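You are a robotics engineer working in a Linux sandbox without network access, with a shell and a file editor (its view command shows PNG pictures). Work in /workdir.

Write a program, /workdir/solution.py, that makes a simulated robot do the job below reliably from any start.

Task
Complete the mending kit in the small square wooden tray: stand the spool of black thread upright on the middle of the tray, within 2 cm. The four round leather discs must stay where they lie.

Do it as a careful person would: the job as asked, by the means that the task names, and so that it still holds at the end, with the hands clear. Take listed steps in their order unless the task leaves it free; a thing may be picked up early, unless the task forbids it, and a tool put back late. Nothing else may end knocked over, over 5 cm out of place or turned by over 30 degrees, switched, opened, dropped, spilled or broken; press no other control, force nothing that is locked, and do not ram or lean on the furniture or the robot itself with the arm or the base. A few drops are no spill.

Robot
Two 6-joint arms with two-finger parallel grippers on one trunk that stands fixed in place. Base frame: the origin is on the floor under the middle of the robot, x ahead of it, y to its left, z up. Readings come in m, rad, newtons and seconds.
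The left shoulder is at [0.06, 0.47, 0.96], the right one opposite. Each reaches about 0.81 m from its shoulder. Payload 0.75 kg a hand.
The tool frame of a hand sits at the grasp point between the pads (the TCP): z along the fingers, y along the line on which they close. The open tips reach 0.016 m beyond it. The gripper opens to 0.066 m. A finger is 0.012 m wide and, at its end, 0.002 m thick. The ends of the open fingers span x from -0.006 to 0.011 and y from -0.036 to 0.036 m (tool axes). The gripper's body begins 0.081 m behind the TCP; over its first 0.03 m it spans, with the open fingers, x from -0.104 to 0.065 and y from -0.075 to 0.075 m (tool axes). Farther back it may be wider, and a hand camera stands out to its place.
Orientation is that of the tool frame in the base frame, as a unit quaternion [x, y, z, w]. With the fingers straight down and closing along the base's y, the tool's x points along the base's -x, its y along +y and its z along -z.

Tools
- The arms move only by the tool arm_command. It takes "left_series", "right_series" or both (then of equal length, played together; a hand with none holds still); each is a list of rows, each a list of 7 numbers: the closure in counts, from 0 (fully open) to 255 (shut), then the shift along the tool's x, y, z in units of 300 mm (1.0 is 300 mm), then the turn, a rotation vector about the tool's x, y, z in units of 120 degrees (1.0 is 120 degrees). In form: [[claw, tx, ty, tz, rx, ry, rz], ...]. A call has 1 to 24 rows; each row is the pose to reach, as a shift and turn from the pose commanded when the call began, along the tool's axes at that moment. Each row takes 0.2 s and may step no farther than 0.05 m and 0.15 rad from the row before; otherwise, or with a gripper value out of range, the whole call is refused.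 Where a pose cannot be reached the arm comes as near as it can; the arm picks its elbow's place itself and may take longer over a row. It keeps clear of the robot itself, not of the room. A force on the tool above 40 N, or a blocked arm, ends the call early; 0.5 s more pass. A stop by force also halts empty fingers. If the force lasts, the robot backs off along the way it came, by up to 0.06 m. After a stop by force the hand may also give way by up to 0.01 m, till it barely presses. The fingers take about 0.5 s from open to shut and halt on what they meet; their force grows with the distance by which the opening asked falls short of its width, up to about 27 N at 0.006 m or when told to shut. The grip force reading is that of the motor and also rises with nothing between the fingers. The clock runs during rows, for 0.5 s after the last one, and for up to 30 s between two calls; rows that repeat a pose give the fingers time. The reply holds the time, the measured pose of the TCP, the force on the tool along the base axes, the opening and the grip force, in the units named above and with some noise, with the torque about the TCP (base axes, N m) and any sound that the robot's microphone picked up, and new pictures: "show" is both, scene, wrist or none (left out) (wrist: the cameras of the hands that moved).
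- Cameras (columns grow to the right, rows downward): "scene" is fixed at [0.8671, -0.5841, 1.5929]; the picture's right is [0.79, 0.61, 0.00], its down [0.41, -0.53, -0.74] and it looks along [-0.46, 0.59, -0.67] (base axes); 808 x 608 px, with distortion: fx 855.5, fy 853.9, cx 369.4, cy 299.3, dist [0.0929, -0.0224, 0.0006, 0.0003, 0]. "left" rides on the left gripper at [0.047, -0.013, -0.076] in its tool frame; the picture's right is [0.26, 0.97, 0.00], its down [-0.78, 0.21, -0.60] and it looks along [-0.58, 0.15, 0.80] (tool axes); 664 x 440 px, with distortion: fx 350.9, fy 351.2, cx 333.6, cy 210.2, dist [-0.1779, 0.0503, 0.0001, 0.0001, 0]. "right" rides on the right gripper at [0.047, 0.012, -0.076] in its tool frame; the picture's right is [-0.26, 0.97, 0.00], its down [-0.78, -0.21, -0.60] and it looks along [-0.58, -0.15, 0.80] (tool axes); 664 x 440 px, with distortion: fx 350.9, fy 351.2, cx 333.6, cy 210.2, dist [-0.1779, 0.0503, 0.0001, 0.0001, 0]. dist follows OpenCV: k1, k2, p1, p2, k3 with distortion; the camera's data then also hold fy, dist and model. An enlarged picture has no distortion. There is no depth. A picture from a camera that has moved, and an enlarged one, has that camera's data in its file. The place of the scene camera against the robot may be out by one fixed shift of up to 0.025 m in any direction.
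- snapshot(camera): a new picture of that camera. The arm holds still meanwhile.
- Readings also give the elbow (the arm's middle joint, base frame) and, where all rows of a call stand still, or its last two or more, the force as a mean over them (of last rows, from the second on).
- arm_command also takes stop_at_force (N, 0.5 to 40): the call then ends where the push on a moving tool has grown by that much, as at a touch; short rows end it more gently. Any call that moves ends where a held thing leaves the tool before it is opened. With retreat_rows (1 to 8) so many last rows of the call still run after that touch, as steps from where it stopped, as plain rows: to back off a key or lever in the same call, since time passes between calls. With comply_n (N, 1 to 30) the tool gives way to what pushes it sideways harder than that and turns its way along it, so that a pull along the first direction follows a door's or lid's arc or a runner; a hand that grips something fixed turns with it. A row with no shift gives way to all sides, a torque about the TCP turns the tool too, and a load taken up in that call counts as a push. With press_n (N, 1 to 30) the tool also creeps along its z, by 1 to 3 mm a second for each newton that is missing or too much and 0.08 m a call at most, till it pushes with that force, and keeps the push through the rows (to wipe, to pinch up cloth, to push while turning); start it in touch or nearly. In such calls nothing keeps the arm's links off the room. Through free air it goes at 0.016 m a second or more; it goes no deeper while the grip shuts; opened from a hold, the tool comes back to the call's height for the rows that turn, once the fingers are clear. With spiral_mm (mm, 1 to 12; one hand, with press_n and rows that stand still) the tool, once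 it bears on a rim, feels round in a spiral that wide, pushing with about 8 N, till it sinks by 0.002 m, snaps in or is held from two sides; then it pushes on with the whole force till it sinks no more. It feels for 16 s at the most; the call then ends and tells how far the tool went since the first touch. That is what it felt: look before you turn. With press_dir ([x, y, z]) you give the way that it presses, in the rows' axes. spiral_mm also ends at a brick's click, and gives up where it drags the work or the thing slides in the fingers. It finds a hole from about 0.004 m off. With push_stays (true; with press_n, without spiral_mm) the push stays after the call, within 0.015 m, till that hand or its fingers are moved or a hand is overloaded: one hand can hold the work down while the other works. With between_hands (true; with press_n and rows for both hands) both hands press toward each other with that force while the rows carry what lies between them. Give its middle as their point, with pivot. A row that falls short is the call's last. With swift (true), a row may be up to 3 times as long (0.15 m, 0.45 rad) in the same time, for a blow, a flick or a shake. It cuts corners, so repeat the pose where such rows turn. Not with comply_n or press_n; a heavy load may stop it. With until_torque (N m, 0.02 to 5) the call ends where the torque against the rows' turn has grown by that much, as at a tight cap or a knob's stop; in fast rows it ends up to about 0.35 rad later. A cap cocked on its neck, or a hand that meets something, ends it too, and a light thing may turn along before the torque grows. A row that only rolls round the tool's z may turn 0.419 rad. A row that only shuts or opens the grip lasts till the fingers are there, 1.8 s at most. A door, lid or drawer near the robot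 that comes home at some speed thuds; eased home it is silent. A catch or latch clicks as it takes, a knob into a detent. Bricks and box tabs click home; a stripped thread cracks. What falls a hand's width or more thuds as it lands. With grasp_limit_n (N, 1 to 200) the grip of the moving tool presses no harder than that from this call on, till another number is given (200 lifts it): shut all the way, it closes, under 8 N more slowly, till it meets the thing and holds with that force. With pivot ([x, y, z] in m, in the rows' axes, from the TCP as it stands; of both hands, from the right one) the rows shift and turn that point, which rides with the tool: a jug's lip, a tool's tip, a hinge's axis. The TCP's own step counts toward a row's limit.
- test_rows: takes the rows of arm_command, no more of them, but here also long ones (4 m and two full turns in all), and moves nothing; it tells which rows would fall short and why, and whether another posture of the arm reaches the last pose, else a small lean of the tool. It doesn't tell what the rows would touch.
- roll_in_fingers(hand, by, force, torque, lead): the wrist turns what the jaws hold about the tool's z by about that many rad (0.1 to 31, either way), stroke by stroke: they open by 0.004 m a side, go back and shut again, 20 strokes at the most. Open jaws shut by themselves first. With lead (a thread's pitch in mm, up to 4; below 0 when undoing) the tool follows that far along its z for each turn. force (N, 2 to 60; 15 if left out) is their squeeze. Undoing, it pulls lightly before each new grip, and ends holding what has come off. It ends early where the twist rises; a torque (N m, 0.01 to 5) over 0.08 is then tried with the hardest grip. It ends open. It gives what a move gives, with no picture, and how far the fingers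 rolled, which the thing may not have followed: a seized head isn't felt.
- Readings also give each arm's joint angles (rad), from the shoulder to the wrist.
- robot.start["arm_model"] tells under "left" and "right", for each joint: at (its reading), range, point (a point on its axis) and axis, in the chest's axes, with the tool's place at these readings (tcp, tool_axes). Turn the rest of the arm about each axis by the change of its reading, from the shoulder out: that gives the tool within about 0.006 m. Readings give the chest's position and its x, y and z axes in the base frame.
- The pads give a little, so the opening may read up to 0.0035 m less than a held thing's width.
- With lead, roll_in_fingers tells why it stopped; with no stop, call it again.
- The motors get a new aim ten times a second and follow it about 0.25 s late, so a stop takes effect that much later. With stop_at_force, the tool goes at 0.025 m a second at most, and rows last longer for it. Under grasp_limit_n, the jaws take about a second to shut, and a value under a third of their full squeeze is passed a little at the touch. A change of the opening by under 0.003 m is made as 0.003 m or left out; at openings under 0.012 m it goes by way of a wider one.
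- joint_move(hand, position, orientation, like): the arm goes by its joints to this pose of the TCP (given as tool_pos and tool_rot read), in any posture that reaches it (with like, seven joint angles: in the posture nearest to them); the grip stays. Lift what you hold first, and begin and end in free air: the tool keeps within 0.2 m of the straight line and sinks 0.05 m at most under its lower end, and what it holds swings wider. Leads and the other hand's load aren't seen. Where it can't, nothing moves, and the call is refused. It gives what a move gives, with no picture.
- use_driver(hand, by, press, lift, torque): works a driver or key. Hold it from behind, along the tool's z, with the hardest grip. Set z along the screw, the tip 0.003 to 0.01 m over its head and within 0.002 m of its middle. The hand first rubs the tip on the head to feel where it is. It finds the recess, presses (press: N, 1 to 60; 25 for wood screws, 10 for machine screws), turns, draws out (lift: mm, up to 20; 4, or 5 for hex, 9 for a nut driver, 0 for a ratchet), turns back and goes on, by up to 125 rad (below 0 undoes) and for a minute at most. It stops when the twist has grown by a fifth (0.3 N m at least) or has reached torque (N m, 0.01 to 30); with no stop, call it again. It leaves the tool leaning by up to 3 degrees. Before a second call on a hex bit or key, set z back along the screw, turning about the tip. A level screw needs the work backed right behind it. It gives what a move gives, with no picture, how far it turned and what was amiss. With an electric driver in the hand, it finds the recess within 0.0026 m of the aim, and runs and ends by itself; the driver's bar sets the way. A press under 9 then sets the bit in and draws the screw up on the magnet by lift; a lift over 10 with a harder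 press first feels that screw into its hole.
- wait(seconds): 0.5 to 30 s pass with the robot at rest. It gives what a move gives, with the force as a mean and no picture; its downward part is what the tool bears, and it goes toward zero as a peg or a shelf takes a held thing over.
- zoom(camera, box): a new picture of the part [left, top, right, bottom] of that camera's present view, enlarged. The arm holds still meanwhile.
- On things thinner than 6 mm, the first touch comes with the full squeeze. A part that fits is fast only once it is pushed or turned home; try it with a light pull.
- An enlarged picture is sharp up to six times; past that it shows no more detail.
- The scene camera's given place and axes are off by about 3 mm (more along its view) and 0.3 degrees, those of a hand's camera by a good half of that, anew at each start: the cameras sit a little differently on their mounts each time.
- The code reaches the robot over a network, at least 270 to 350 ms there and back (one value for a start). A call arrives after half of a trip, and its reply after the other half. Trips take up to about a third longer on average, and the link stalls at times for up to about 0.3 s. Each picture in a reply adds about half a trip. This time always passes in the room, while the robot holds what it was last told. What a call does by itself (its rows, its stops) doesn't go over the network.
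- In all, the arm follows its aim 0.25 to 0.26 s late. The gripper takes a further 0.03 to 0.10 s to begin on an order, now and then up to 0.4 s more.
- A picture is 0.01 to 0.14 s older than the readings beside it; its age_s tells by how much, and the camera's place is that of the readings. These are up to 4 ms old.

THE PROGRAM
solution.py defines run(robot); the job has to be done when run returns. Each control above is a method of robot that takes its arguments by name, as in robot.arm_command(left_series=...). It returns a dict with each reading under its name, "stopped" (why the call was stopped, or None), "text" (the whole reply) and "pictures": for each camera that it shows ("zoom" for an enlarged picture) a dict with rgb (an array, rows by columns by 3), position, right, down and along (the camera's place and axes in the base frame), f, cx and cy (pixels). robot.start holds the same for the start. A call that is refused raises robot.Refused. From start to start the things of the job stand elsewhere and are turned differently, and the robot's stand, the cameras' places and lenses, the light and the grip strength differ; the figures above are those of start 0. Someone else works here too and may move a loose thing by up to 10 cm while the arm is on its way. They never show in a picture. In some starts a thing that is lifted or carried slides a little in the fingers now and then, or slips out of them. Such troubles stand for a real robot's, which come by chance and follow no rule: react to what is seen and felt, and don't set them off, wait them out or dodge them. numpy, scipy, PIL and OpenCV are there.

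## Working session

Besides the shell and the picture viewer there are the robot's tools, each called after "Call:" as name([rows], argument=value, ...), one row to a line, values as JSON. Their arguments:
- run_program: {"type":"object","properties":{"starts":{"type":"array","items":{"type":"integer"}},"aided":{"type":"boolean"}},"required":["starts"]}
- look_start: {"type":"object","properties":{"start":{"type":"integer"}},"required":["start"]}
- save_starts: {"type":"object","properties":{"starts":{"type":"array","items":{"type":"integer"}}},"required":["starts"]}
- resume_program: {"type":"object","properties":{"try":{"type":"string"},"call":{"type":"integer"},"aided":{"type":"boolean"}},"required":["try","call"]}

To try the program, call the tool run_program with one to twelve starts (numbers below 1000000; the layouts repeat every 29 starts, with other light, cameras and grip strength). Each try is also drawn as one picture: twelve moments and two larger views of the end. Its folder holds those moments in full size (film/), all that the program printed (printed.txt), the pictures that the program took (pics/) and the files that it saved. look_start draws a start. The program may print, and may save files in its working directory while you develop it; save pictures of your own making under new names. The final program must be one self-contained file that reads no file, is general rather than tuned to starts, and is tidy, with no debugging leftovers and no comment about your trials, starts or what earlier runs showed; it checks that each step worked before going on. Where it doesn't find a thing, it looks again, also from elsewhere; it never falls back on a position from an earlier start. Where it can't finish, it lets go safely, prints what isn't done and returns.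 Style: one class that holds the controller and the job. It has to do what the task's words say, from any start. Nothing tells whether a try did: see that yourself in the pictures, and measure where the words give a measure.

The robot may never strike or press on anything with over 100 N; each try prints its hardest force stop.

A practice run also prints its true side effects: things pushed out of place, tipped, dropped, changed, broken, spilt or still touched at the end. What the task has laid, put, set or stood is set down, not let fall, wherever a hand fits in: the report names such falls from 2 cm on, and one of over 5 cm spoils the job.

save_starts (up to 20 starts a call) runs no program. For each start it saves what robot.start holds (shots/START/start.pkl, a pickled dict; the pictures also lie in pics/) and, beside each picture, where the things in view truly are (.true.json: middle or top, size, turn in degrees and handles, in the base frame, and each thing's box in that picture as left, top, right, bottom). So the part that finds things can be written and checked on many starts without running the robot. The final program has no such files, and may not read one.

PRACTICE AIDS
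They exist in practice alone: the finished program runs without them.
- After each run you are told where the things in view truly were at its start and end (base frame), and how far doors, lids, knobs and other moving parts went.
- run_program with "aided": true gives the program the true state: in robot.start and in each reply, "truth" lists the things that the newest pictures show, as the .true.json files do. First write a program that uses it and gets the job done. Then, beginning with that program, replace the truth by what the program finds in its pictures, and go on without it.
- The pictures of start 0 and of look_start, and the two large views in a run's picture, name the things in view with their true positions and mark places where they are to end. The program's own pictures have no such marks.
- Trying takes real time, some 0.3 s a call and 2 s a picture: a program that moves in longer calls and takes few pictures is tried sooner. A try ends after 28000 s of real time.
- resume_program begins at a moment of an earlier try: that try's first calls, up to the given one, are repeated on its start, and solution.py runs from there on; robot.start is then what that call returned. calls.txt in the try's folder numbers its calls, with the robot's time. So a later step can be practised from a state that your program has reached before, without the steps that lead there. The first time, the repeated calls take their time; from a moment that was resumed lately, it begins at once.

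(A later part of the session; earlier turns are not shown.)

View /workdir/dev/m.png

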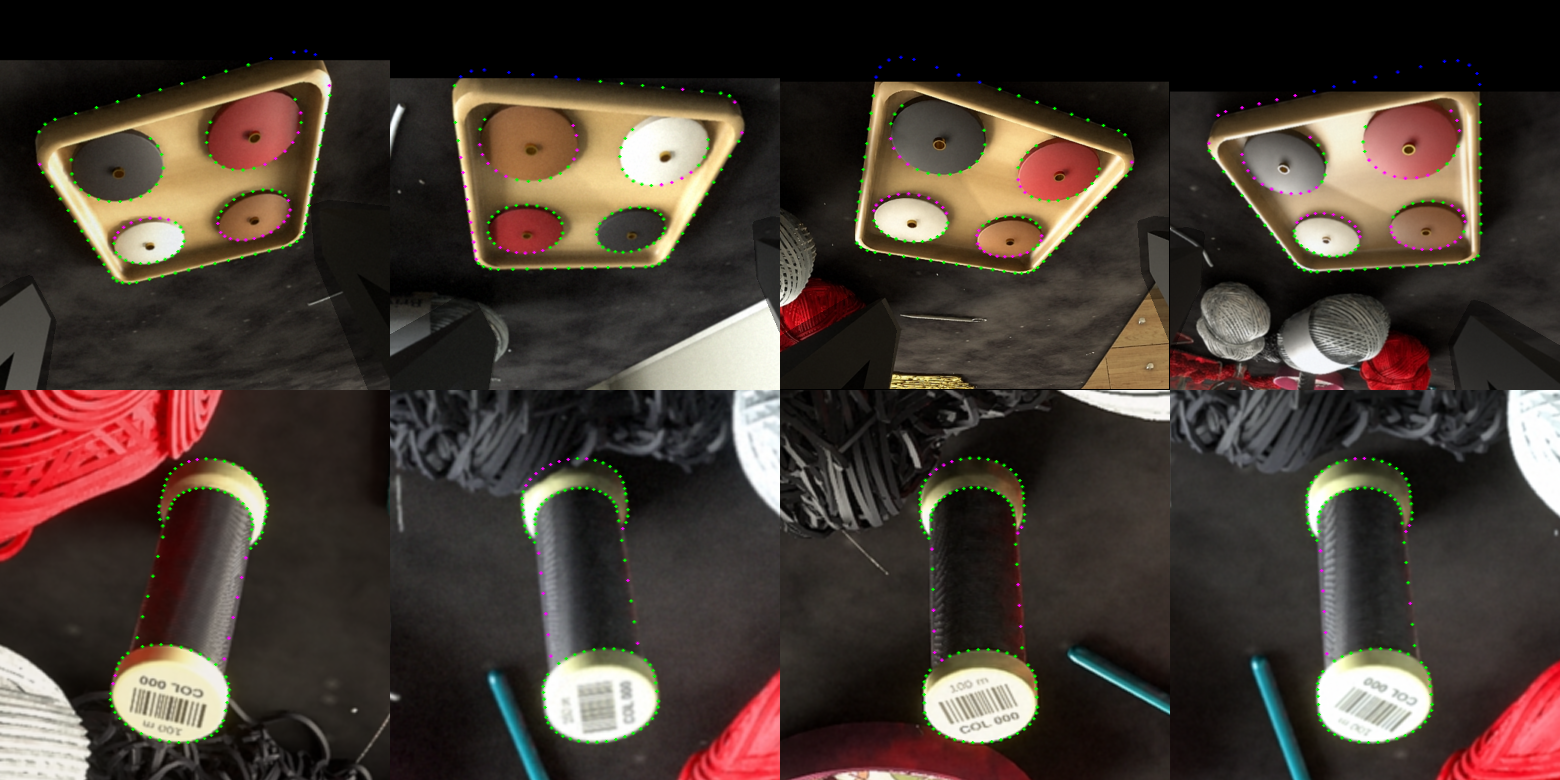

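```bash
cd /workdir/dev; ls -la; cat p1_head.py; cat p2_see.py
```

```text
total 32144
drwxr-xr-x 2 agent agent    4096 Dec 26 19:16 .
drwxr-xr-x 7 agent agent    4096 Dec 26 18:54 ..
-rw-r--r-- 1 agent agent    1490 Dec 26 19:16 cal.py
-rw-r--r-- 1 agent agent    2000 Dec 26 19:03 clear.py
-rw-r--r-- 1 agent agent    1251 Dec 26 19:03 clut.py
-rw-r--r-- 1 agent agent     635 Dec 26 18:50 common.py
-rw-r--r-- 1 agent agent    3790 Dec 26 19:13 ctl.py
-rw-r--r-- 1 agent agent     864 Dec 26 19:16 data7.py
-rw-r--r-- 1 agent agent    2143 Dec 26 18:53 explib.py
-rw-r--r-- 1 agent agent    1151 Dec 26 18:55 kin.py
-rw-r--r-- 1 agent agent    1101 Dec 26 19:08 lib.py
-rw-r--r-- 1 agent agent     373 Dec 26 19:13 logwrap.py
-rw-r--r-- 1 agent agent 1523438 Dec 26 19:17 m.png
-rw-r--r-- 1 agent agent 4402550 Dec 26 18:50 m0.png
-rw-r--r-- 1 agent agent 4381508 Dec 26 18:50 m12.png
-rw-r--r-- 1 agent agent 4240314 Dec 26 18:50 m18.png
-rw-r--r-- 1 agent agent 4279977 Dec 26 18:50 m24.png
-rw-r--r-- 1 agent agent 4416362 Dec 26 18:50 m30.png
-rw-r--r-- 1 agent agent 2821679 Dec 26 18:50 m36.png
-rw-r--r-- 1 agent agent 4652119 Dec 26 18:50 m6.png
-rw-r--r-- 1 agent agent    1850 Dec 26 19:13 p1_head.py
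-rw-r--r-- 1 agent agent   16829 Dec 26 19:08 p2_see.py
-rw-r--r-- 1 agent agent    2922 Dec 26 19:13 p4_kin.py
-rw-r--r-- 1 agent agent 2097929 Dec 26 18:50 sp.png
-rw-r--r-- 1 agent agent    1102 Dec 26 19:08 t_scene.py
-rw-r--r-- 1 agent agent    1264 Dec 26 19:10 t_w.py
"""Stands the spool of thread upright on the middle of the wooden tray."""
from types import SimpleNamespace as Record

import cv2
import numpy as np
from scipy import ndimage
from scipy.spatial import cKDTree
from scipy.spatial.transform import Rotation

UP = np.array([0.0, 0.0, 1.0])
TABLE_Z = 0.75
JOINTS = [0, 1, 3, 4, 5, 6]
FULL_OPENING = 0.066

# The things, in metres.
SPOOL_HALF, FLANGE_RADIUS, FLANGE_THICK, THREAD_RADIUS = 0.028, 0.010, 0.005, 0.0085
TRAY_HALF, TRAY_CORNER, TRAY_RIM, TRAY_FLOOR = 0.0525, 0.011, 0.012, 0.004
DISC_RADIUS, DISC_OFFSET, DISC_EDGE = 0.018, 0.027, 0.0058
WOOD = (215, 175, 115)
DISCS = [((1, 1), (175, 45, 50)), ((1, -1), (170, 112, 70)),
         ((-1, -1), (235, 230, 220)), ((-1, 1), (62, 58, 62))]

# Corners of a finger's blade and of its root: tool x, distance from the pad, tool z.
FINGER_PARTS = [
    [(x, u, z) for x, thick, z in [(-0.001, 0.003, 0.016), (0.011, 0.003, 0.016),
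                                   (0.022, 0.018, -0.04), (-0.022, 0.02, -0.058)] for u in (0, thick)],
    [(x, u, z) for x, z in [(0.022, -0.04), (0.033, -0.053), (0.03, -0.068), (-0.024, -0.068),
                            (-0.022, -0.058)] for u in (0, 0.022)]]


def unit(v):
    return v / np.maximum(np.linalg.norm(v, axis=-1, keepdims=True), 1e-9)


def turn(vector):
    return Rotation.from_rotvec(vector).as_matrix()


def turn_vector(matrix):
    return Rotation.from_matrix(matrix).as_rotvec()


def angle_between(a, b):
    return np.arccos(np.clip(np.sum(unit(a) * unit(b), axis=-1), -1, 1))


def heading(angle):
    return np.stack([np.cos(angle), np.sin(angle), 0 * angle], -1)


def frame_about(axis):
    """A rotation matrix whose third column is the given axis."""
    side = unit(np.cross(np.eye(3)[np.argmin(np.abs(axis))], axis))
    return np.column_stack([side, np.cross(axis, side), axis])


# ---------------------------------------------------------------- pictures

def make_view(picture):
    """A picture without distortion, with its pinhole camera and the mask of its usable pixels."""
    rows, cols = picture["rgb"].shape[:2]
    dist = np.asarray(picture.get("dist", np.zeros(5)), float)
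    lens = np.array([[picture["f"], 0, picture["cx"]], [0, picture.get("fy", picture["f"]), picture["cy"]], [0, 0, 1]])
    pad = int(0.08 * cols) if dist[0] < 0 else 0
    f, centre = picture["f"], np.array([picture["cx"], picture["cy"]]) + pad
    pinhole = np.array([[f, 0, centre[0]], [0, f, centre[1]], [0, 0, 1]])
    u, v = cv2.initUndistortRectifyMap(lens, dist, None, pinhole, (cols + 2 * pad, rows + 2 * pad), cv2.CV_32FC1)
    rgb = cv2.remap(np.ascontiguousarray(picture["rgb"]), u, v, cv2.INTER_CUBIC, borderMode=cv2.BORDER_REPLICATE)
    rgb = cv2.GaussianBlur(rgb.astype(np.float32), (0, 0), 0.6)
    return Record(rgb=rgb, pale=(rgb.min(2) + rgb[..., 1]) / 2, f=f, centre=centre,
                  usable=((u >= 0) & (v >= 0) & (u <= cols - 1) & (v <= rows - 1)).astype(np.uint8),
                  position=np.array(picture["position"], float),
                  axes=np.array([picture["right"], picture["down"], picture["along"]], float))


def project(view, points):
    local = (points - view.position) @ view.axes.T
    return local[..., :2] / np.maximum(local[..., 2:], 1e-3) * view.f + view.centre


def rays(view, pixels):
    flat = (pixels - view.centre) / view.f
    return unit(np.concatenate([flat, np.ones_like(flat[..., :1])], -1) @ view.axes)


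def on_level(view, pixels, z):
    """Where the rays through the pixels come down to height z."""
    ray = rays(view, pixels)
    return view.position + ray * ((z - view.position[2]) / np.minimum(ray[..., 2], -0.02))[..., None]


def sample(image, pixels):
    """The image's values at these pixels; zero outside it."""
    flat = np.clip(pixels.reshape(-1, 2), -9, 9999).astype(np.float32)
    grid = np.resize(flat, (len(flat) // 1024 + 1, 1024, 2))
    values = cv2.remap(image, grid, None, cv2.INTER_LINEAR)
    return values.reshape(-1, *image.shape[2:])[:len(flat)].reshape(pixels.shape[:-1] + image.shape[2:])


def mask_out(view, corners, margin):
    """Marks the outline of a convex body as not usable."""
    outline = cv2.convexHull(np.clip(project(view, corners), -5000, 5000).astype(np.int32))
    cv2.fillConvexPoly(view.usable, outline, 0)
    cv2.polylines(view.usable, [outline], True, 0, margin)


def fit_outline(view, outline, origin, axes, prior, reach):
    """Moves a model until its outline lies on the picture's edges.

    outline(eye) gives, in the model's frame, edge points, the directions across these edges and
    the colour step to expect there. prior(origin, axes) gives further residuals in units of their
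    spread. Returns the pose, each point's agreement (nan where hidden) and the points.
    """
    bloom = 0.0
    for span in np.maximum(reach * np.array([1, 0.7, 0.5, 0.35, 0.25, 0, 0]), 2.0):
        points, across, step = outline((view.position - origin) @ axes)
        pixels = project(view, origin + points @ axes.T)
        sight = unit(origin + points @ axes.T - view.position)
        edge = project(view, origin + points @ axes.T + 1e-4 * np.cross(across @ axes.T, sight)) - pixels
        normal = unit(edge[:, ::-1] * [1, -1])
        outward = project(view, origin + (points + 1e-4 * across) @ axes.T) - pixels
        normal *= np.sign(np.sum(normal * outward, 1))[:, None]
        offsets = np.linspace(-1, 1, 25) * span
        half = max(span / 10, 0.8)
        line = pixels[:, None] + normal[:, None] * offsets[:, None]
        inner, outer = (sample(view.rgb, line + s * half * normal[:, None]) for s in (-1, 1))
        contrast = np.sum((inner - outer) * step[:, None], 2) / (np.maximum(inner, outer).mean(2) + 40)
        best = np.argmax(contrast * (1 - 0.4 * (offsets / span) ** 2), 1)
        strength = contrast[np.arange(len(best)), best]
        peak = np.maximum(contrast - 0.6 * strength[:, None], 1e-9) * (np.abs(np.arange(25) - best[:, None]) <= 5)
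        found = peak @ offsets / peak.sum(1)
        seen = sample(view.usable, line).min(1) > 0
        weight = np.clip(strength / 0.2, 0, 1) * seen * (best > 0) * (best < 24)
        target, glare = pixels + normal * found[:, None], np.sign(step.sum(1))

        def residuals(x):
            moved, turned = origin + x[:3], turn(x[3:6]) @ axes
            gap = np.sum((project(view, moved + points @ turned.T) - target) * normal, 1) + (bloom + x[6]) * glare
            return np.concatenate([gap, prior(moved, turned), x[:3] / 0.05, x[3:6], [(bloom + x[6]) / 0.4]])

        x = np.zeros(7)
        slope = np.column_stack([(residuals(1e-5 * e) - residuals(x)) / 1e-5 for e in np.eye(7)])
        for _ in range(4):
            gaps = residuals(x)
            w = np.ones(len(gaps))
            w[:len(points)] = weight / (1 + (gaps[:len(points)] / (0.35 * span)) ** 2) / (0.6 * span) ** 2
            information = slope.T @ (slope * w[:, None])
            x -= np.linalg.solve(information, slope.T @ (w * gaps))
        agreement = weight * np.exp(-(residuals(x)[:len(points)] / 1.3) ** 2)
        origin, axes, bloom = origin + x[:3], turn(x[3:6]) @ axes, bloom + x[6]
    return Record(origin=origin, axes=axes, agreement=np.where(seen, agreement, np.nan), points=points,
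                  covariance=np.linalg.inv(information)[:6, :6])


def known_mean(values, default=0.0):
    known = values[~np.isnan(values)]
    return known.mean() if len(known) > 3 else default


# ---------------------------------------------------------------- the spool

def spool_parts(eye, points):
    """What the rays from the eye through the points meet first: 0 nothing, 1 a flange, 2 the thread."""
    ray = points - eye
    a, b = np.sum(ray[:, :2] ** 2, 1), ray[:, :2] @ eye[:2]
    rise = np.where(np.abs(ray[:, 2]) < 1e-9, 1e-9, ray[:, 2])
    inner = SPOOL_HALF - FLANGE_THICK
    nearest, part = np.full(len(ray), np.inf), np.zeros(len(ray), int)
    for radius, low, high, label in [(FLANGE_RADIUS, inner, SPOOL_HALF, 1), (THREAD_RADIUS, -inner, inner, 2),
                                     (FLANGE_RADIUS, -SPOOL_HALF, -inner, 1)]:
        root = np.sqrt(np.maximum(b * b - a * (eye[:2] @ eye[:2] - radius ** 2), 0))
        ends = (low - eye[2]) / rise, (high - eye[2]) / rise
        enter, leave = np.maximum((-b - root) / a, np.minimum(*ends)), np.minimum((-b + root) / a, np.maximum(*ends))
        first = (enter < leave) & (enter < nearest)
        nearest[first], part[first] = enter[first], label
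    return part


def spool_outline(eye):
    """The visible borders of the spool's pale flanges and dark thread, each pointing to its darker side."""
    inner = SPOOL_HALF - FLANGE_THICK
    facing = np.arctan2(eye[1], eye[0])
    ring = heading(facing + np.linspace(0, 2 * np.pi, 36, endpoint=False))
    points, tangents = [], []
    for radius, z in [(FLANGE_RADIUS, SPOOL_HALF), (FLANGE_RADIUS, inner), (THREAD_RADIUS, inner)]:
        for end in (-1, 1):
            points.append(ring * radius + UP * z * end)
            tangents.append(np.cross(UP, ring))
    middle = SPOOL_HALF - FLANGE_THICK / 2
    for radius, levels in [(FLANGE_RADIUS, [end * middle + d for end in (-1, 1) for d in (-0.001, 0.001)]),
                           (THREAD_RADIUS, np.linspace(-0.019, 0.019, 8))]:
        for side in (-1, 1):
            graze = facing + side * np.arccos(min(radius / np.hypot(eye[0], eye[1]), 1))
            points.append(heading(graze) * radius + np.outer(levels, UP))
            tangents.append(np.tile(UP, (len(levels), 1)))
    points = np.concatenate(points)
    across = unit(np.cross(np.concatenate(tangents), points - eye))
    near, far = ([spool_parts(eye, points + s * gap * across) for s in (-1, 1)] for gap in (5e-5, 6e-4))
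    keep = (near[0] != near[1]) & (near[0] == far[0]) & (near[1] == far[1])
    paleness = np.array([1, 2, 0])
    across *= np.sign(paleness[near[0]] - paleness[near[1]])[:, None]
    return points[keep], across[keep], np.tile([0.1, 0.5, 0.4], (keep.sum(), 1))


def spool_likeness(view, centres, axes):
    """How much the picture looks like the spool (0 to 1) for each of many poses."""
    toward = unit(view.position - centres)
    axes = axes * np.where(np.sum(axes * toward, 1) < 0, -1, 1)[:, None]
    side = unit(np.cross(axes, toward))
    front = np.cross(side, axes)
    middle = SPOOL_HALF - FLANGE_THICK / 2

    def shade(points):
        pixels = project(view, points)
        return sample(view.pale, pixels), sample(view.usable, pixels).astype(np.float32)

    def around_flange(end, angles, inset):
        centre = centres + end * middle * axes
        sight = unit(view.position - centre)
        rise = np.abs(np.sum(axes * sight, 1))
        height = FLANGE_RADIUS * rise + FLANGE_THICK / 2 * np.sqrt(1 - np.minimum(rise, 1) ** 2)
        lengthwise = np.cross(sight, side) * (height - inset)[:, None]
        return shade(centre[:, None] + side[:, None] * ((FLANGE_RADIUS - inset) * np.cos(angles))[:, None]
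                     + lengthwise[:, None] * np.sin(angles)[:, None])

    def share(values, seen):
        return (np.sum(np.clip(values, 0, 1) * seen, 1) + 0.3 * np.sum(1 - seen, 1)) / seen.shape[1]

    circle, arc = np.linspace(0, 2 * np.pi, 12, endpoint=False), np.linspace(-2.8, -0.34, 5)
    (cap, cap_seen), (beside_cap, _) = around_flange(1, circle, 0.002), around_flange(1, circle, -0.0025)
    (foot, foot_seen), (beside_foot, _) = around_flange(-1, arc, 0.0018), around_flange(-1, arc, -0.0025)
    spots = np.array([(0.0068 if s else 0.0085, s, z) for s in (-0.005, 0, 0.005) for z in (-0.017, -0.006, 0.005, 0.015)])
    thread, thread_seen = shade(centres[:, None] + spots @ np.stack([front, side, axes], 1))
    level = np.maximum(np.median(cap, 1), 60)[:, None]
    dark = np.sort(thread, 1)[:, -2:-1]
    even = share((cap - dark) / np.maximum(level - dark, 1) / 0.7, cap_seen)
    return (share((level - thread) / level / 0.4, thread_seen) ** 3 * even
            * (0.45 * share((cap - beside_cap) / level / 0.4, cap_seen)
               + 0.35 * share((foot - dark) / level / 0.3, foot_seen)
               + 0.2 * share((foot - beside_foot) / level / 0.3, foot_seen)))


def spool_guesses(view, lying, within, levels, count):
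    """The likeliest poses (centre, axis) of a spool that stands or lies on one of the levels."""
    bright = cv2.erode(view.pale, np.ones((2, 2))) > np.maximum(1.35 * ndimage.minimum_filter(view.pale, 41) + 25, 70)
    pixels = np.argwhere(bright & (view.usable > 0))[:, ::-1].astype(float)
    end_z = FLANGE_RADIUS if lying else 2 * SPOOL_HALF - FLANGE_THICK / 2
    ends = on_level(view, pixels, np.mean(levels) + end_z)
    keep = np.flatnonzero(within(ends))
    if not len(keep):
        return []
    cell = 0.002 if lying else 0.0013
    pixels = pixels[keep[np.unique(np.round(ends[keep, :2] / cell) @ [1e4, 1], return_index=True)[1]]]
    ends = np.concatenate([on_level(view, pixels, z + end_z) for z in levels])
    directions = heading(np.linspace(0, 2 * np.pi, 72, endpoint=False)) if lying else UP[None]
    ends, axes = np.repeat(ends, len(directions), 0), np.tile(directions, (len(ends), 1))
    centres = ends - (SPOOL_HALF - FLANGE_THICK / 2) * axes
    level = sample(view.pale, project(view, ends))
    front = unit(np.cross(np.cross(axes, view.position - centres), axes)) * THREAD_RADIUS
    keep = np.sum(axes * (view.position - centres), 1) > 0
    for along in (-0.012, 0.0, 0.012):
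        keep &= sample(view.pale, project(view, centres + front + along * axes)) < 0.85 * level
    if lying:
        keep &= sample(view.pale, project(view, 2 * centres - ends + front)) > 0.45 * level
    centres, axes = centres[keep], axes[keep]
    likeness = np.concatenate([np.zeros(0)] + [spool_likeness(view, centres[i:i + 20000], axes[i:i + 20000])
                                               for i in range(0, len(centres), 20000)])
    guesses = []
    while len(guesses) < count and likeness.max(initial=0) > 0.3:
        best = np.argmax(likeness)
        guesses.append((centres[best], axes[best]))
        likeness[angle_between(centres - view.position, centres[best] - view.position)
                 < 0.008 / np.linalg.norm(centres[best] - view.position)] = 0
    return guesses


def fit_spool(view, centre, axis, tilt_spread=0.1, depth_spread=0.03):
    """The spool's exact pose near a guess, with a score from 0 to 1."""
    def prior(origin, axes):
        return np.concatenate([(origin - centre) / depth_spread, (axes[:, 2] - axis) / tilt_spread])

    scale = view.f / np.linalg.norm(centre - view.position)
    fit = fit_outline(view, spool_outline, centre, frame_about(axis), prior, max(0.003 * scale, 3))
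    fit.axis = fit.axes[:, 2]
    ends = [known_mean(fit.agreement[fit.points[:, 2] * end > 0.021], 0.3) for end in (-1, 1)]
    fit.score = np.sqrt(spool_likeness(view, fit.origin[None], fit.axis[None])[0] * np.mean(ends))
    return fit


# ---------------------------------------------------------------- the tray

def rounded_square(half, corner, count):
    """Points on a square with round corners, and their outward normals."""
    straight = np.linspace(-1, 1, count) * (half - corner)
    bend = heading(np.radians([22.5, 45, 67.5]))
    points = np.concatenate([np.column_stack([half + 0 * straight, straight, 0 * straight]),
                             bend * corner + np.array([1, 1, 0]) * (half - corner)])
    normals = np.concatenate([np.tile([1.0, 0, 0], (count, 1)), bend])
    quarters = [turn(UP * k * np.pi / 2).T for k in range(4)]
    return np.concatenate([points @ q for q in quarters]), np.concatenate([normals @ q for q in quarters])


def tray_outline(eye):
    """The tray's silhouette and the borders of its discs, with the colour step across each."""
    rim, normals = rounded_square(TRAY_HALF, TRAY_CORNER, 12)
    away = np.sum(normals * (rim - eye), 1) > 0
    points = [rim + np.where(away[:, None], UP * (TRAY_RIM - 0.0004) - normals * 0.0006, UP * 0.0005 - normals * 0.0005)]
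    across, steps = [normals], [np.tile([0.6, 0.4, 0.0], (len(rim), 1))]
    ring = heading(np.linspace(0, 2 * np.pi, 24, endpoint=False))
    for corner, colour in DISCS:
        border = np.array([*corner, 0]) * DISC_OFFSET + ring * DISC_RADIUS
        border[:, 2] = np.where(np.sum(ring * (border - eye), 1) > 0, DISC_EDGE, TRAY_FLOOR)
        at_rim = border + (eye - border) * ((TRAY_RIM - border[:, 2]) / (eye[2] - border[:, 2]))[:, None]
        clear = np.abs(at_rim[:, :2]).max(1) < TRAY_HALF - 0.006
        step = np.subtract(colour, WOOD)
        points.append(border[clear])
        across.append(ring[clear])
        steps.append(np.tile(step / np.abs(step).sum() * 1.3, (clear.sum(), 1)))
    points = np.concatenate(points)
    return points, unit(np.cross(np.cross(UP, np.concatenate(across)), eye - points)), np.concatenate(steps)


def tray_guess(view, middle, half):
    """The best match (centre, yaw, likeness) of the tray's pattern within a square of the table."""
    cell, reach = 0.002, 30
    grid = np.arange(-half - reach * cell, half + reach * cell, cell)
    level = np.stack(np.broadcast_arrays(middle[0] + grid[:, None], middle[1] + grid, TABLE_Z + 0.006), -1)
    pixels = project(view, level)
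    plan, seen = sample(view.rgb, pixels), sample(view.usable, pixels) > 0
    plan[~seen] = 70
    x, y = np.meshgrid(*[np.arange(-reach, reach + 1) * cell] * 2, indexing="ij")
    best = (-1.0, None, 0.0)
    for yaw in np.radians(np.arange(0, 360, 8)):
        u, v = x * np.cos(yaw) + y * np.sin(yaw), y * np.cos(yaw) - x * np.sin(yaw)
        pattern = np.full(x.shape + (3,), 45, np.float32)
        pattern[np.maximum(np.abs(u), np.abs(v)) < TRAY_HALF] = WOOD
        for (a, b), colour in DISCS:
            pattern[np.hypot(u - a * DISC_OFFSET, v - b * DISC_OFFSET) < DISC_RADIUS] = colour
        match = cv2.matchTemplate(plan, cv2.GaussianBlur(pattern, (0, 0), 1), cv2.TM_CCOEFF_NORMED)
        i, j = np.unravel_index(np.argmax(match), match.shape)
        if match[i, j] > best[0]:
            best = (match[i, j], level[i + reach, j + reach] * [1, 1, 0] + UP * TABLE_Z, yaw)
    return best[1], turn(UP * best[2]), best[0]


def fit_tray(view, centre, axes, tilt_spread=0.1, depth_spread=0.03, reach=0.007):
    """The tray's exact pose near a guess, with a score from 0 to 1."""
    def prior(origin, turned):
        return np.concatenate([(origin - centre) / depth_spread, (turned[:, 2] - axes[:, 2]) / tilt_spread])

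    scale = view.f / np.linalg.norm(centre - view.position)
    fit = fit_outline(view, tray_outline, centre, axes, prior, max(reach * scale, 4))
    fit.score = np.nansum(fit.agreement) / max(np.sum(~np.isnan(fit.agreement)), 40)
    return fit
```

```bash
cd /workdir/dev; cat p4_kin.py; cat ctl.py; cat logwrap.py; cat lib.py; cat common.py; cat data7.py
```

```text
# ---------------------------------------------------------------- the arms

def describe_arm(start, hand):
    """Link lengths and joint limits from the robot's model, and what is known so far of the arm's play."""
    model = start["arm_model"][hand]
    points = np.array(model["point"])
    upper, fore = points[3] - points[1], points[5] - points[3]
    mirror = np.sign(model["axis"][0][2])
    limits = np.array(model["range"])[JOINTS]
    return Record(hand=hand, shoulder=points[1] + start["chest position"], upper=np.linalg.norm(upper),
                  fore=np.linalg.norm(fore), wrist=np.linalg.norm(np.array(model["tcp"]) - points[5]),
                  crook=model["at"][3] - angle_between(upper, fore), signs=np.array([mirror, 1, 1, mirror, 1, mirror]),
                  low=np.maximum(limits[:, 0], [-1.9, -1.0, 0.38, -2.4, 0.2, -3]), high=np.minimum(limits[:, 1], [1.9, 2, 2.4, 2.4, 2.1, 3]),
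                  lag=np.array([[-0.004, 0.008, -0.008, -0.003, 0.0, -0.005], [0.004, 0.046, 0.014, 0.003, 0.014, 0.005]]),
                  aim=None, claw=0, skew=np.eye(3))


def tool_pose(arm, q):
    """Forward kinematics: the tool's position and axes for rows of six joint angles."""
    upper = Rotation.from_euler("ZY", np.stack([q[..., 0], q[..., 1] + arm.crook], -1))
    fore = Rotation.from_euler("ZY", np.stack([q[..., 0], q[..., 1] + q[..., 2]], -1))
    tool = fore * Rotation.from_euler("ZYZ", q[..., 3:])
    return arm.shoulder + upper.apply(UP) * arm.upper + fore.apply(UP) * arm.fore + tool.apply(UP) * arm.wrist, tool.as_matrix()


def joint_angles(arm, position, axes):
    """Inverse kinematics, with the elbow up and the wrist bent forward."""
    wrist = position - arm.wrist * axes[..., 2] - arm.shoulder
    waist, out = np.arctan2(wrist[..., 1], wrist[..., 0]), np.hypot(wrist[..., 0], wrist[..., 1])
    bend = np.arccos(np.clip((np.sum(wrist ** 2, -1) - arm.upper ** 2 - arm.fore ** 2) / (2 * arm.upper * arm.fore), -1, 1))
    upper = np.arctan2(out, wrist[..., 2]) - np.arctan2(arm.fore * np.sin(bend), arm.upper + arm.fore * np.cos(bend))
    m = np.swapaxes(Rotation.from_euler("ZY", np.stack([waist, upper + bend], -1)).as_matrix(), -1, -2) @ axes
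    return np.stack([waist, upper - arm.crook, bend + arm.crook, np.arctan2(m[..., 1, 2], m[..., 0, 2]),
                     np.arccos(np.clip(m[..., 2, 2], -1, 1)), np.arctan2(m[..., 2, 1], -m[..., 2, 0])], -1)


def joint_room(arm, position, axes):
    """How far the joints stay from their limits at these tool poses; below 0 out of reach."""
    q = joint_angles(arm, position, axes)
    return np.min(np.minimum(q - arm.low, arm.high - q) * [1, 1, 0.4, 0.5, 0.3, 0.5], -1)


def leaning(yaw, lean):
    """Tool axes with the fingers leaning from straight down toward the direction yaw."""
    yaw, lean = np.broadcast_arrays(yaw, lean)
    return Rotation.from_euler("ZY", np.stack([yaw, np.pi - lean], -1)).as_matrix()


class Ctl:
    def __init__(self, robot):
        self.robot, self.state = robot, robot.start
        self.arms = [describe_arm(robot.start, hand) for hand in ("left", "right")]

    def joints(self, arm):
        return np.array(self.state[arm.hand + "_joint angles"])[JOINTS] * arm.signs

    def pose(self, arm):
        return (np.array(self.state[arm.hand + "_tool_pos"]),
                arm.skew @ Rotation.from_quat(self.state[arm.hand + "_tool_rot"]).as_matrix())

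    def jump(self, arm, position, axes):
        q = joint_angles(arm, position, arm.skew.T @ axes)
        like = np.insert(q * arm.signs, 2, 0)
        self.state = self.robot.joint_move(hand=arm.hand, position=position.tolist(), like=like.tolist(),
                                           orientation=Rotation.from_matrix(arm.skew.T @ axes).as_quat().tolist())
        arm.aim = q

    def follow(self, arm, path, show="none"):
        here = start = self.joints(arm)
        lag, way, aims = here - arm.aim, np.zeros(6), [arm.aim]
        for q in path:
            moving = np.abs(q - here) > 0.002
            way = np.where(moving, np.sign(q - here), way)
            here = np.where(moving, q, here)
            lag = np.where(way > 0, np.minimum(arm.lag[0], lag), np.where(way < 0, np.maximum(arm.lag[1], lag), lag))
            aim = np.minimum(here - lag, arm.high + 0.0)
            (p0, p1), (r0, r1) = tool_pose(arm, np.array([aims[-1], aim]))
            parts = int(max(np.linalg.norm(p1 - p0) / 0.045, np.linalg.norm(turn_vector(r0.T @ r1)) / 0.135)) + 1
            aims += list(np.linspace(aims[-1], aim, parts + 1)[1:])
        aims.append(aims[-1])
        for first in range(0, len(aims) - 1, 24):
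            positions, axes = tool_pose(arm, np.array(aims[first:first + 25]))
            rows = np.column_stack([np.full(len(axes) - 1, arm.claw), (positions[1:] - positions[0]) @ axes[0] / 0.3,
                                    turn_vector(axes[0].T @ axes[1:]) / np.radians(120)])
            self.state = self.robot.arm_command(**{arm.hand + "_series": rows.tolist()},
                                                show=show if first + 25 >= len(aims) else "none")
            arm.aim = aims[first + len(rows)]
            if self.state["stopped"]:
                print('STOPPED', self.state["stopped"])
        now = self.joints(arm)
        lag = now - arm.aim
        print('   way',way.astype(int),'moved',((now-start)*1000).round().astype(int),'lag',(lag*1000).round().astype(int),'err',((now-path[-1])*1000).round().astype(int))
        for side, sign in enumerate((1, -1)):
            went = (way == sign) & ((now - start) * sign > 0.003)
            arm.lag[side] += np.where(went, 0.7 * (lag - arm.lag[side]), 0)
            stuck = (way == sign) & ~went & ((path[-1] - now) * sign > 0.002)
            arm.lag[side] += np.where(stuck, lag - arm.lag[side] - sign * 0.002, 0)

    def move(self, arm, position, axes, step=0.012, show="none", swing=False):
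        start = self.joints(arm)
        goal = joint_angles(arm, position, arm.skew.T @ axes)
        (p0, p1), (r0, r1) = tool_pose(arm, np.array([start, goal]))
        spin = turn_vector(r1 @ r0.T)
        count = int(max(np.linalg.norm(p1 - p0) / step, np.linalg.norm(spin) / (4 * step), np.abs(goal - start).max() / (8 * step))) + 2
        share = np.linspace(0, 1, count + 1)[1:, None]
        share = 0.5 * share + 0.25 * (1 - np.cos(np.pi * share))
        path = start + share * (goal - start) if swing else joint_angles(arm, p0 + share * (p1 - p0), turn(share * spin) @ r0)
        self.follow(arm, path, show)
        p, r = self.pose(arm)
        print('move err', ((p - position) * 1000).round(1), np.degrees(turn_vector(r @ axes.T)).round(1), 'F', self.state[arm.hand + '_force'], self.state['clock'])
import pickle
np.set_printoptions(precision=4,suppress=True,linewidth=200)
class Logged:
    def __init__(s,r): s.r=r; s.start=r.start; s.Refused=r.Refused; s.log=[('start',{},r.start)]
    def __getattr__(s,n):
        def f(**k):
            x=getattr(s.r,n)(**k); s.log.append((n,k,x)); return x
        return f
    def save(s): pickle.dump(s.log,open('log.pkl','wb'))
import glob
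exec(''.join(open(f).read() for f in sorted(glob.glob('/workdir/dev/p[0-9]_*.py'))))
np.set_printoptions(precision=4,suppress=True,linewidth=200)
def draw(view,fit,outline,k=4,half=None):
    pts,ac,_=outline((view.position-fit.origin)@fit.axes); px=project(view,fit.origin+fit.points@fit.axes.T)
    c=px.mean(0); h=int(half or np.abs(px-c).max()*1.25); k=130/h*k/4
    M=np.array([[k,0,-(c[0]-h)*k],[0,k,-(c[1]-h)*k]])
    im=cv2.warpAffine(view.rgb*(.6+.4*view.usable[...,None]),M,(int(2*h*k),)*2,flags=cv2.INTER_CUBIC).clip(0,255).astype(np.uint8)
    for p,a in zip(px,fit.agreement):
        cv2.circle(im,tuple(int(v*16) for v in (p-c+h)*k),16,(0,0,255) if np.isnan(a) else (0,255,0) if a>.5 else (255,0,255),-1,cv2.LINE_AA,4)
    return im
def wrist_view(r,h,pic=None):
    v=make_view(pic or r['pictures'][h]); p=np.array(r[h+'_tool_pos']); R=Rotation.from_quat(r[h+'_tool_rot']).as_matrix(); w=r[h+'_grip_width']
    for sg in(-1,1):
        for part in FINGER_PARTS:
            P=np.array(part); P[:,1]=sg*(P[:,1]+w/2); mask_out(v,p+P@R.T,9)
    v.tcp=p; v.tool=R
    return v
import pickle, json, numpy as np, cv2, os
def load(s):
    d=pickle.load(open(f'/workdir/shots/{s}/start.pkl','rb'))
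    t={c:json.load(open(f'/workdir/shots/{s}/pics/000_{c}.true.json'))['things'] for c in ['scene','left','right']}
    return d,t
def starts():
    return sorted(int(x) for x in os.listdir('/workdir/shots'))
def montage(ims,cols,path):
    h=max(i.shape[0] for i in ims); w=max(i.shape[1] for i in ims)
    rows=(len(ims)+cols-1)//cols
    M=np.zeros((rows*h,cols*w,3),np.uint8)
    for k,i in enumerate(ims):
        M[k//cols*h:k//cols*h+i.shape[0],k%cols*w:k%cols*w+i.shape[1]]=i
    cv2.imwrite(path,M[...,::-1])
from common import *; import lib; from lib import *; import glob
def sets():
    out=[]
    for d in sorted(glob.glob('../runs/007_*')):
        L=pickle.load(open(d+'/log.pkl','rb')); T=L[0][2]['truth']
        sp=np.array([x for x in T if x['name']=='thread spool'][0]['centre']); x=[x for x in T if x['name']=='wooden tray'][0]; tr=np.array(x.get('top',x.get('centre'))); tr[2]=.75
        for i,(n,k,r) in enumerate(L):
            if n in('spool','tray'):
                rr=L[i-1][2]; out.append(Record(run=d[8:],what=n,hand=k,view=wrist_view(rr,k),sp=sp,tr=tr,yaw=np.radians(x['yaw']),zoom=False,q=rr[k+'_joint angles']))
                if i+1<len(L) and L[i+1][0]=='zoom': out.append(Record(run=d[8:],what=n,hand=k,view=wrist_view(rr,k,L[i+1][2]['pictures']['zoom']),sp=sp,tr=tr,yaw=np.radians(x['yaw']),zoom=True,q=rr[k+'_joint angles']))
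    return out
```

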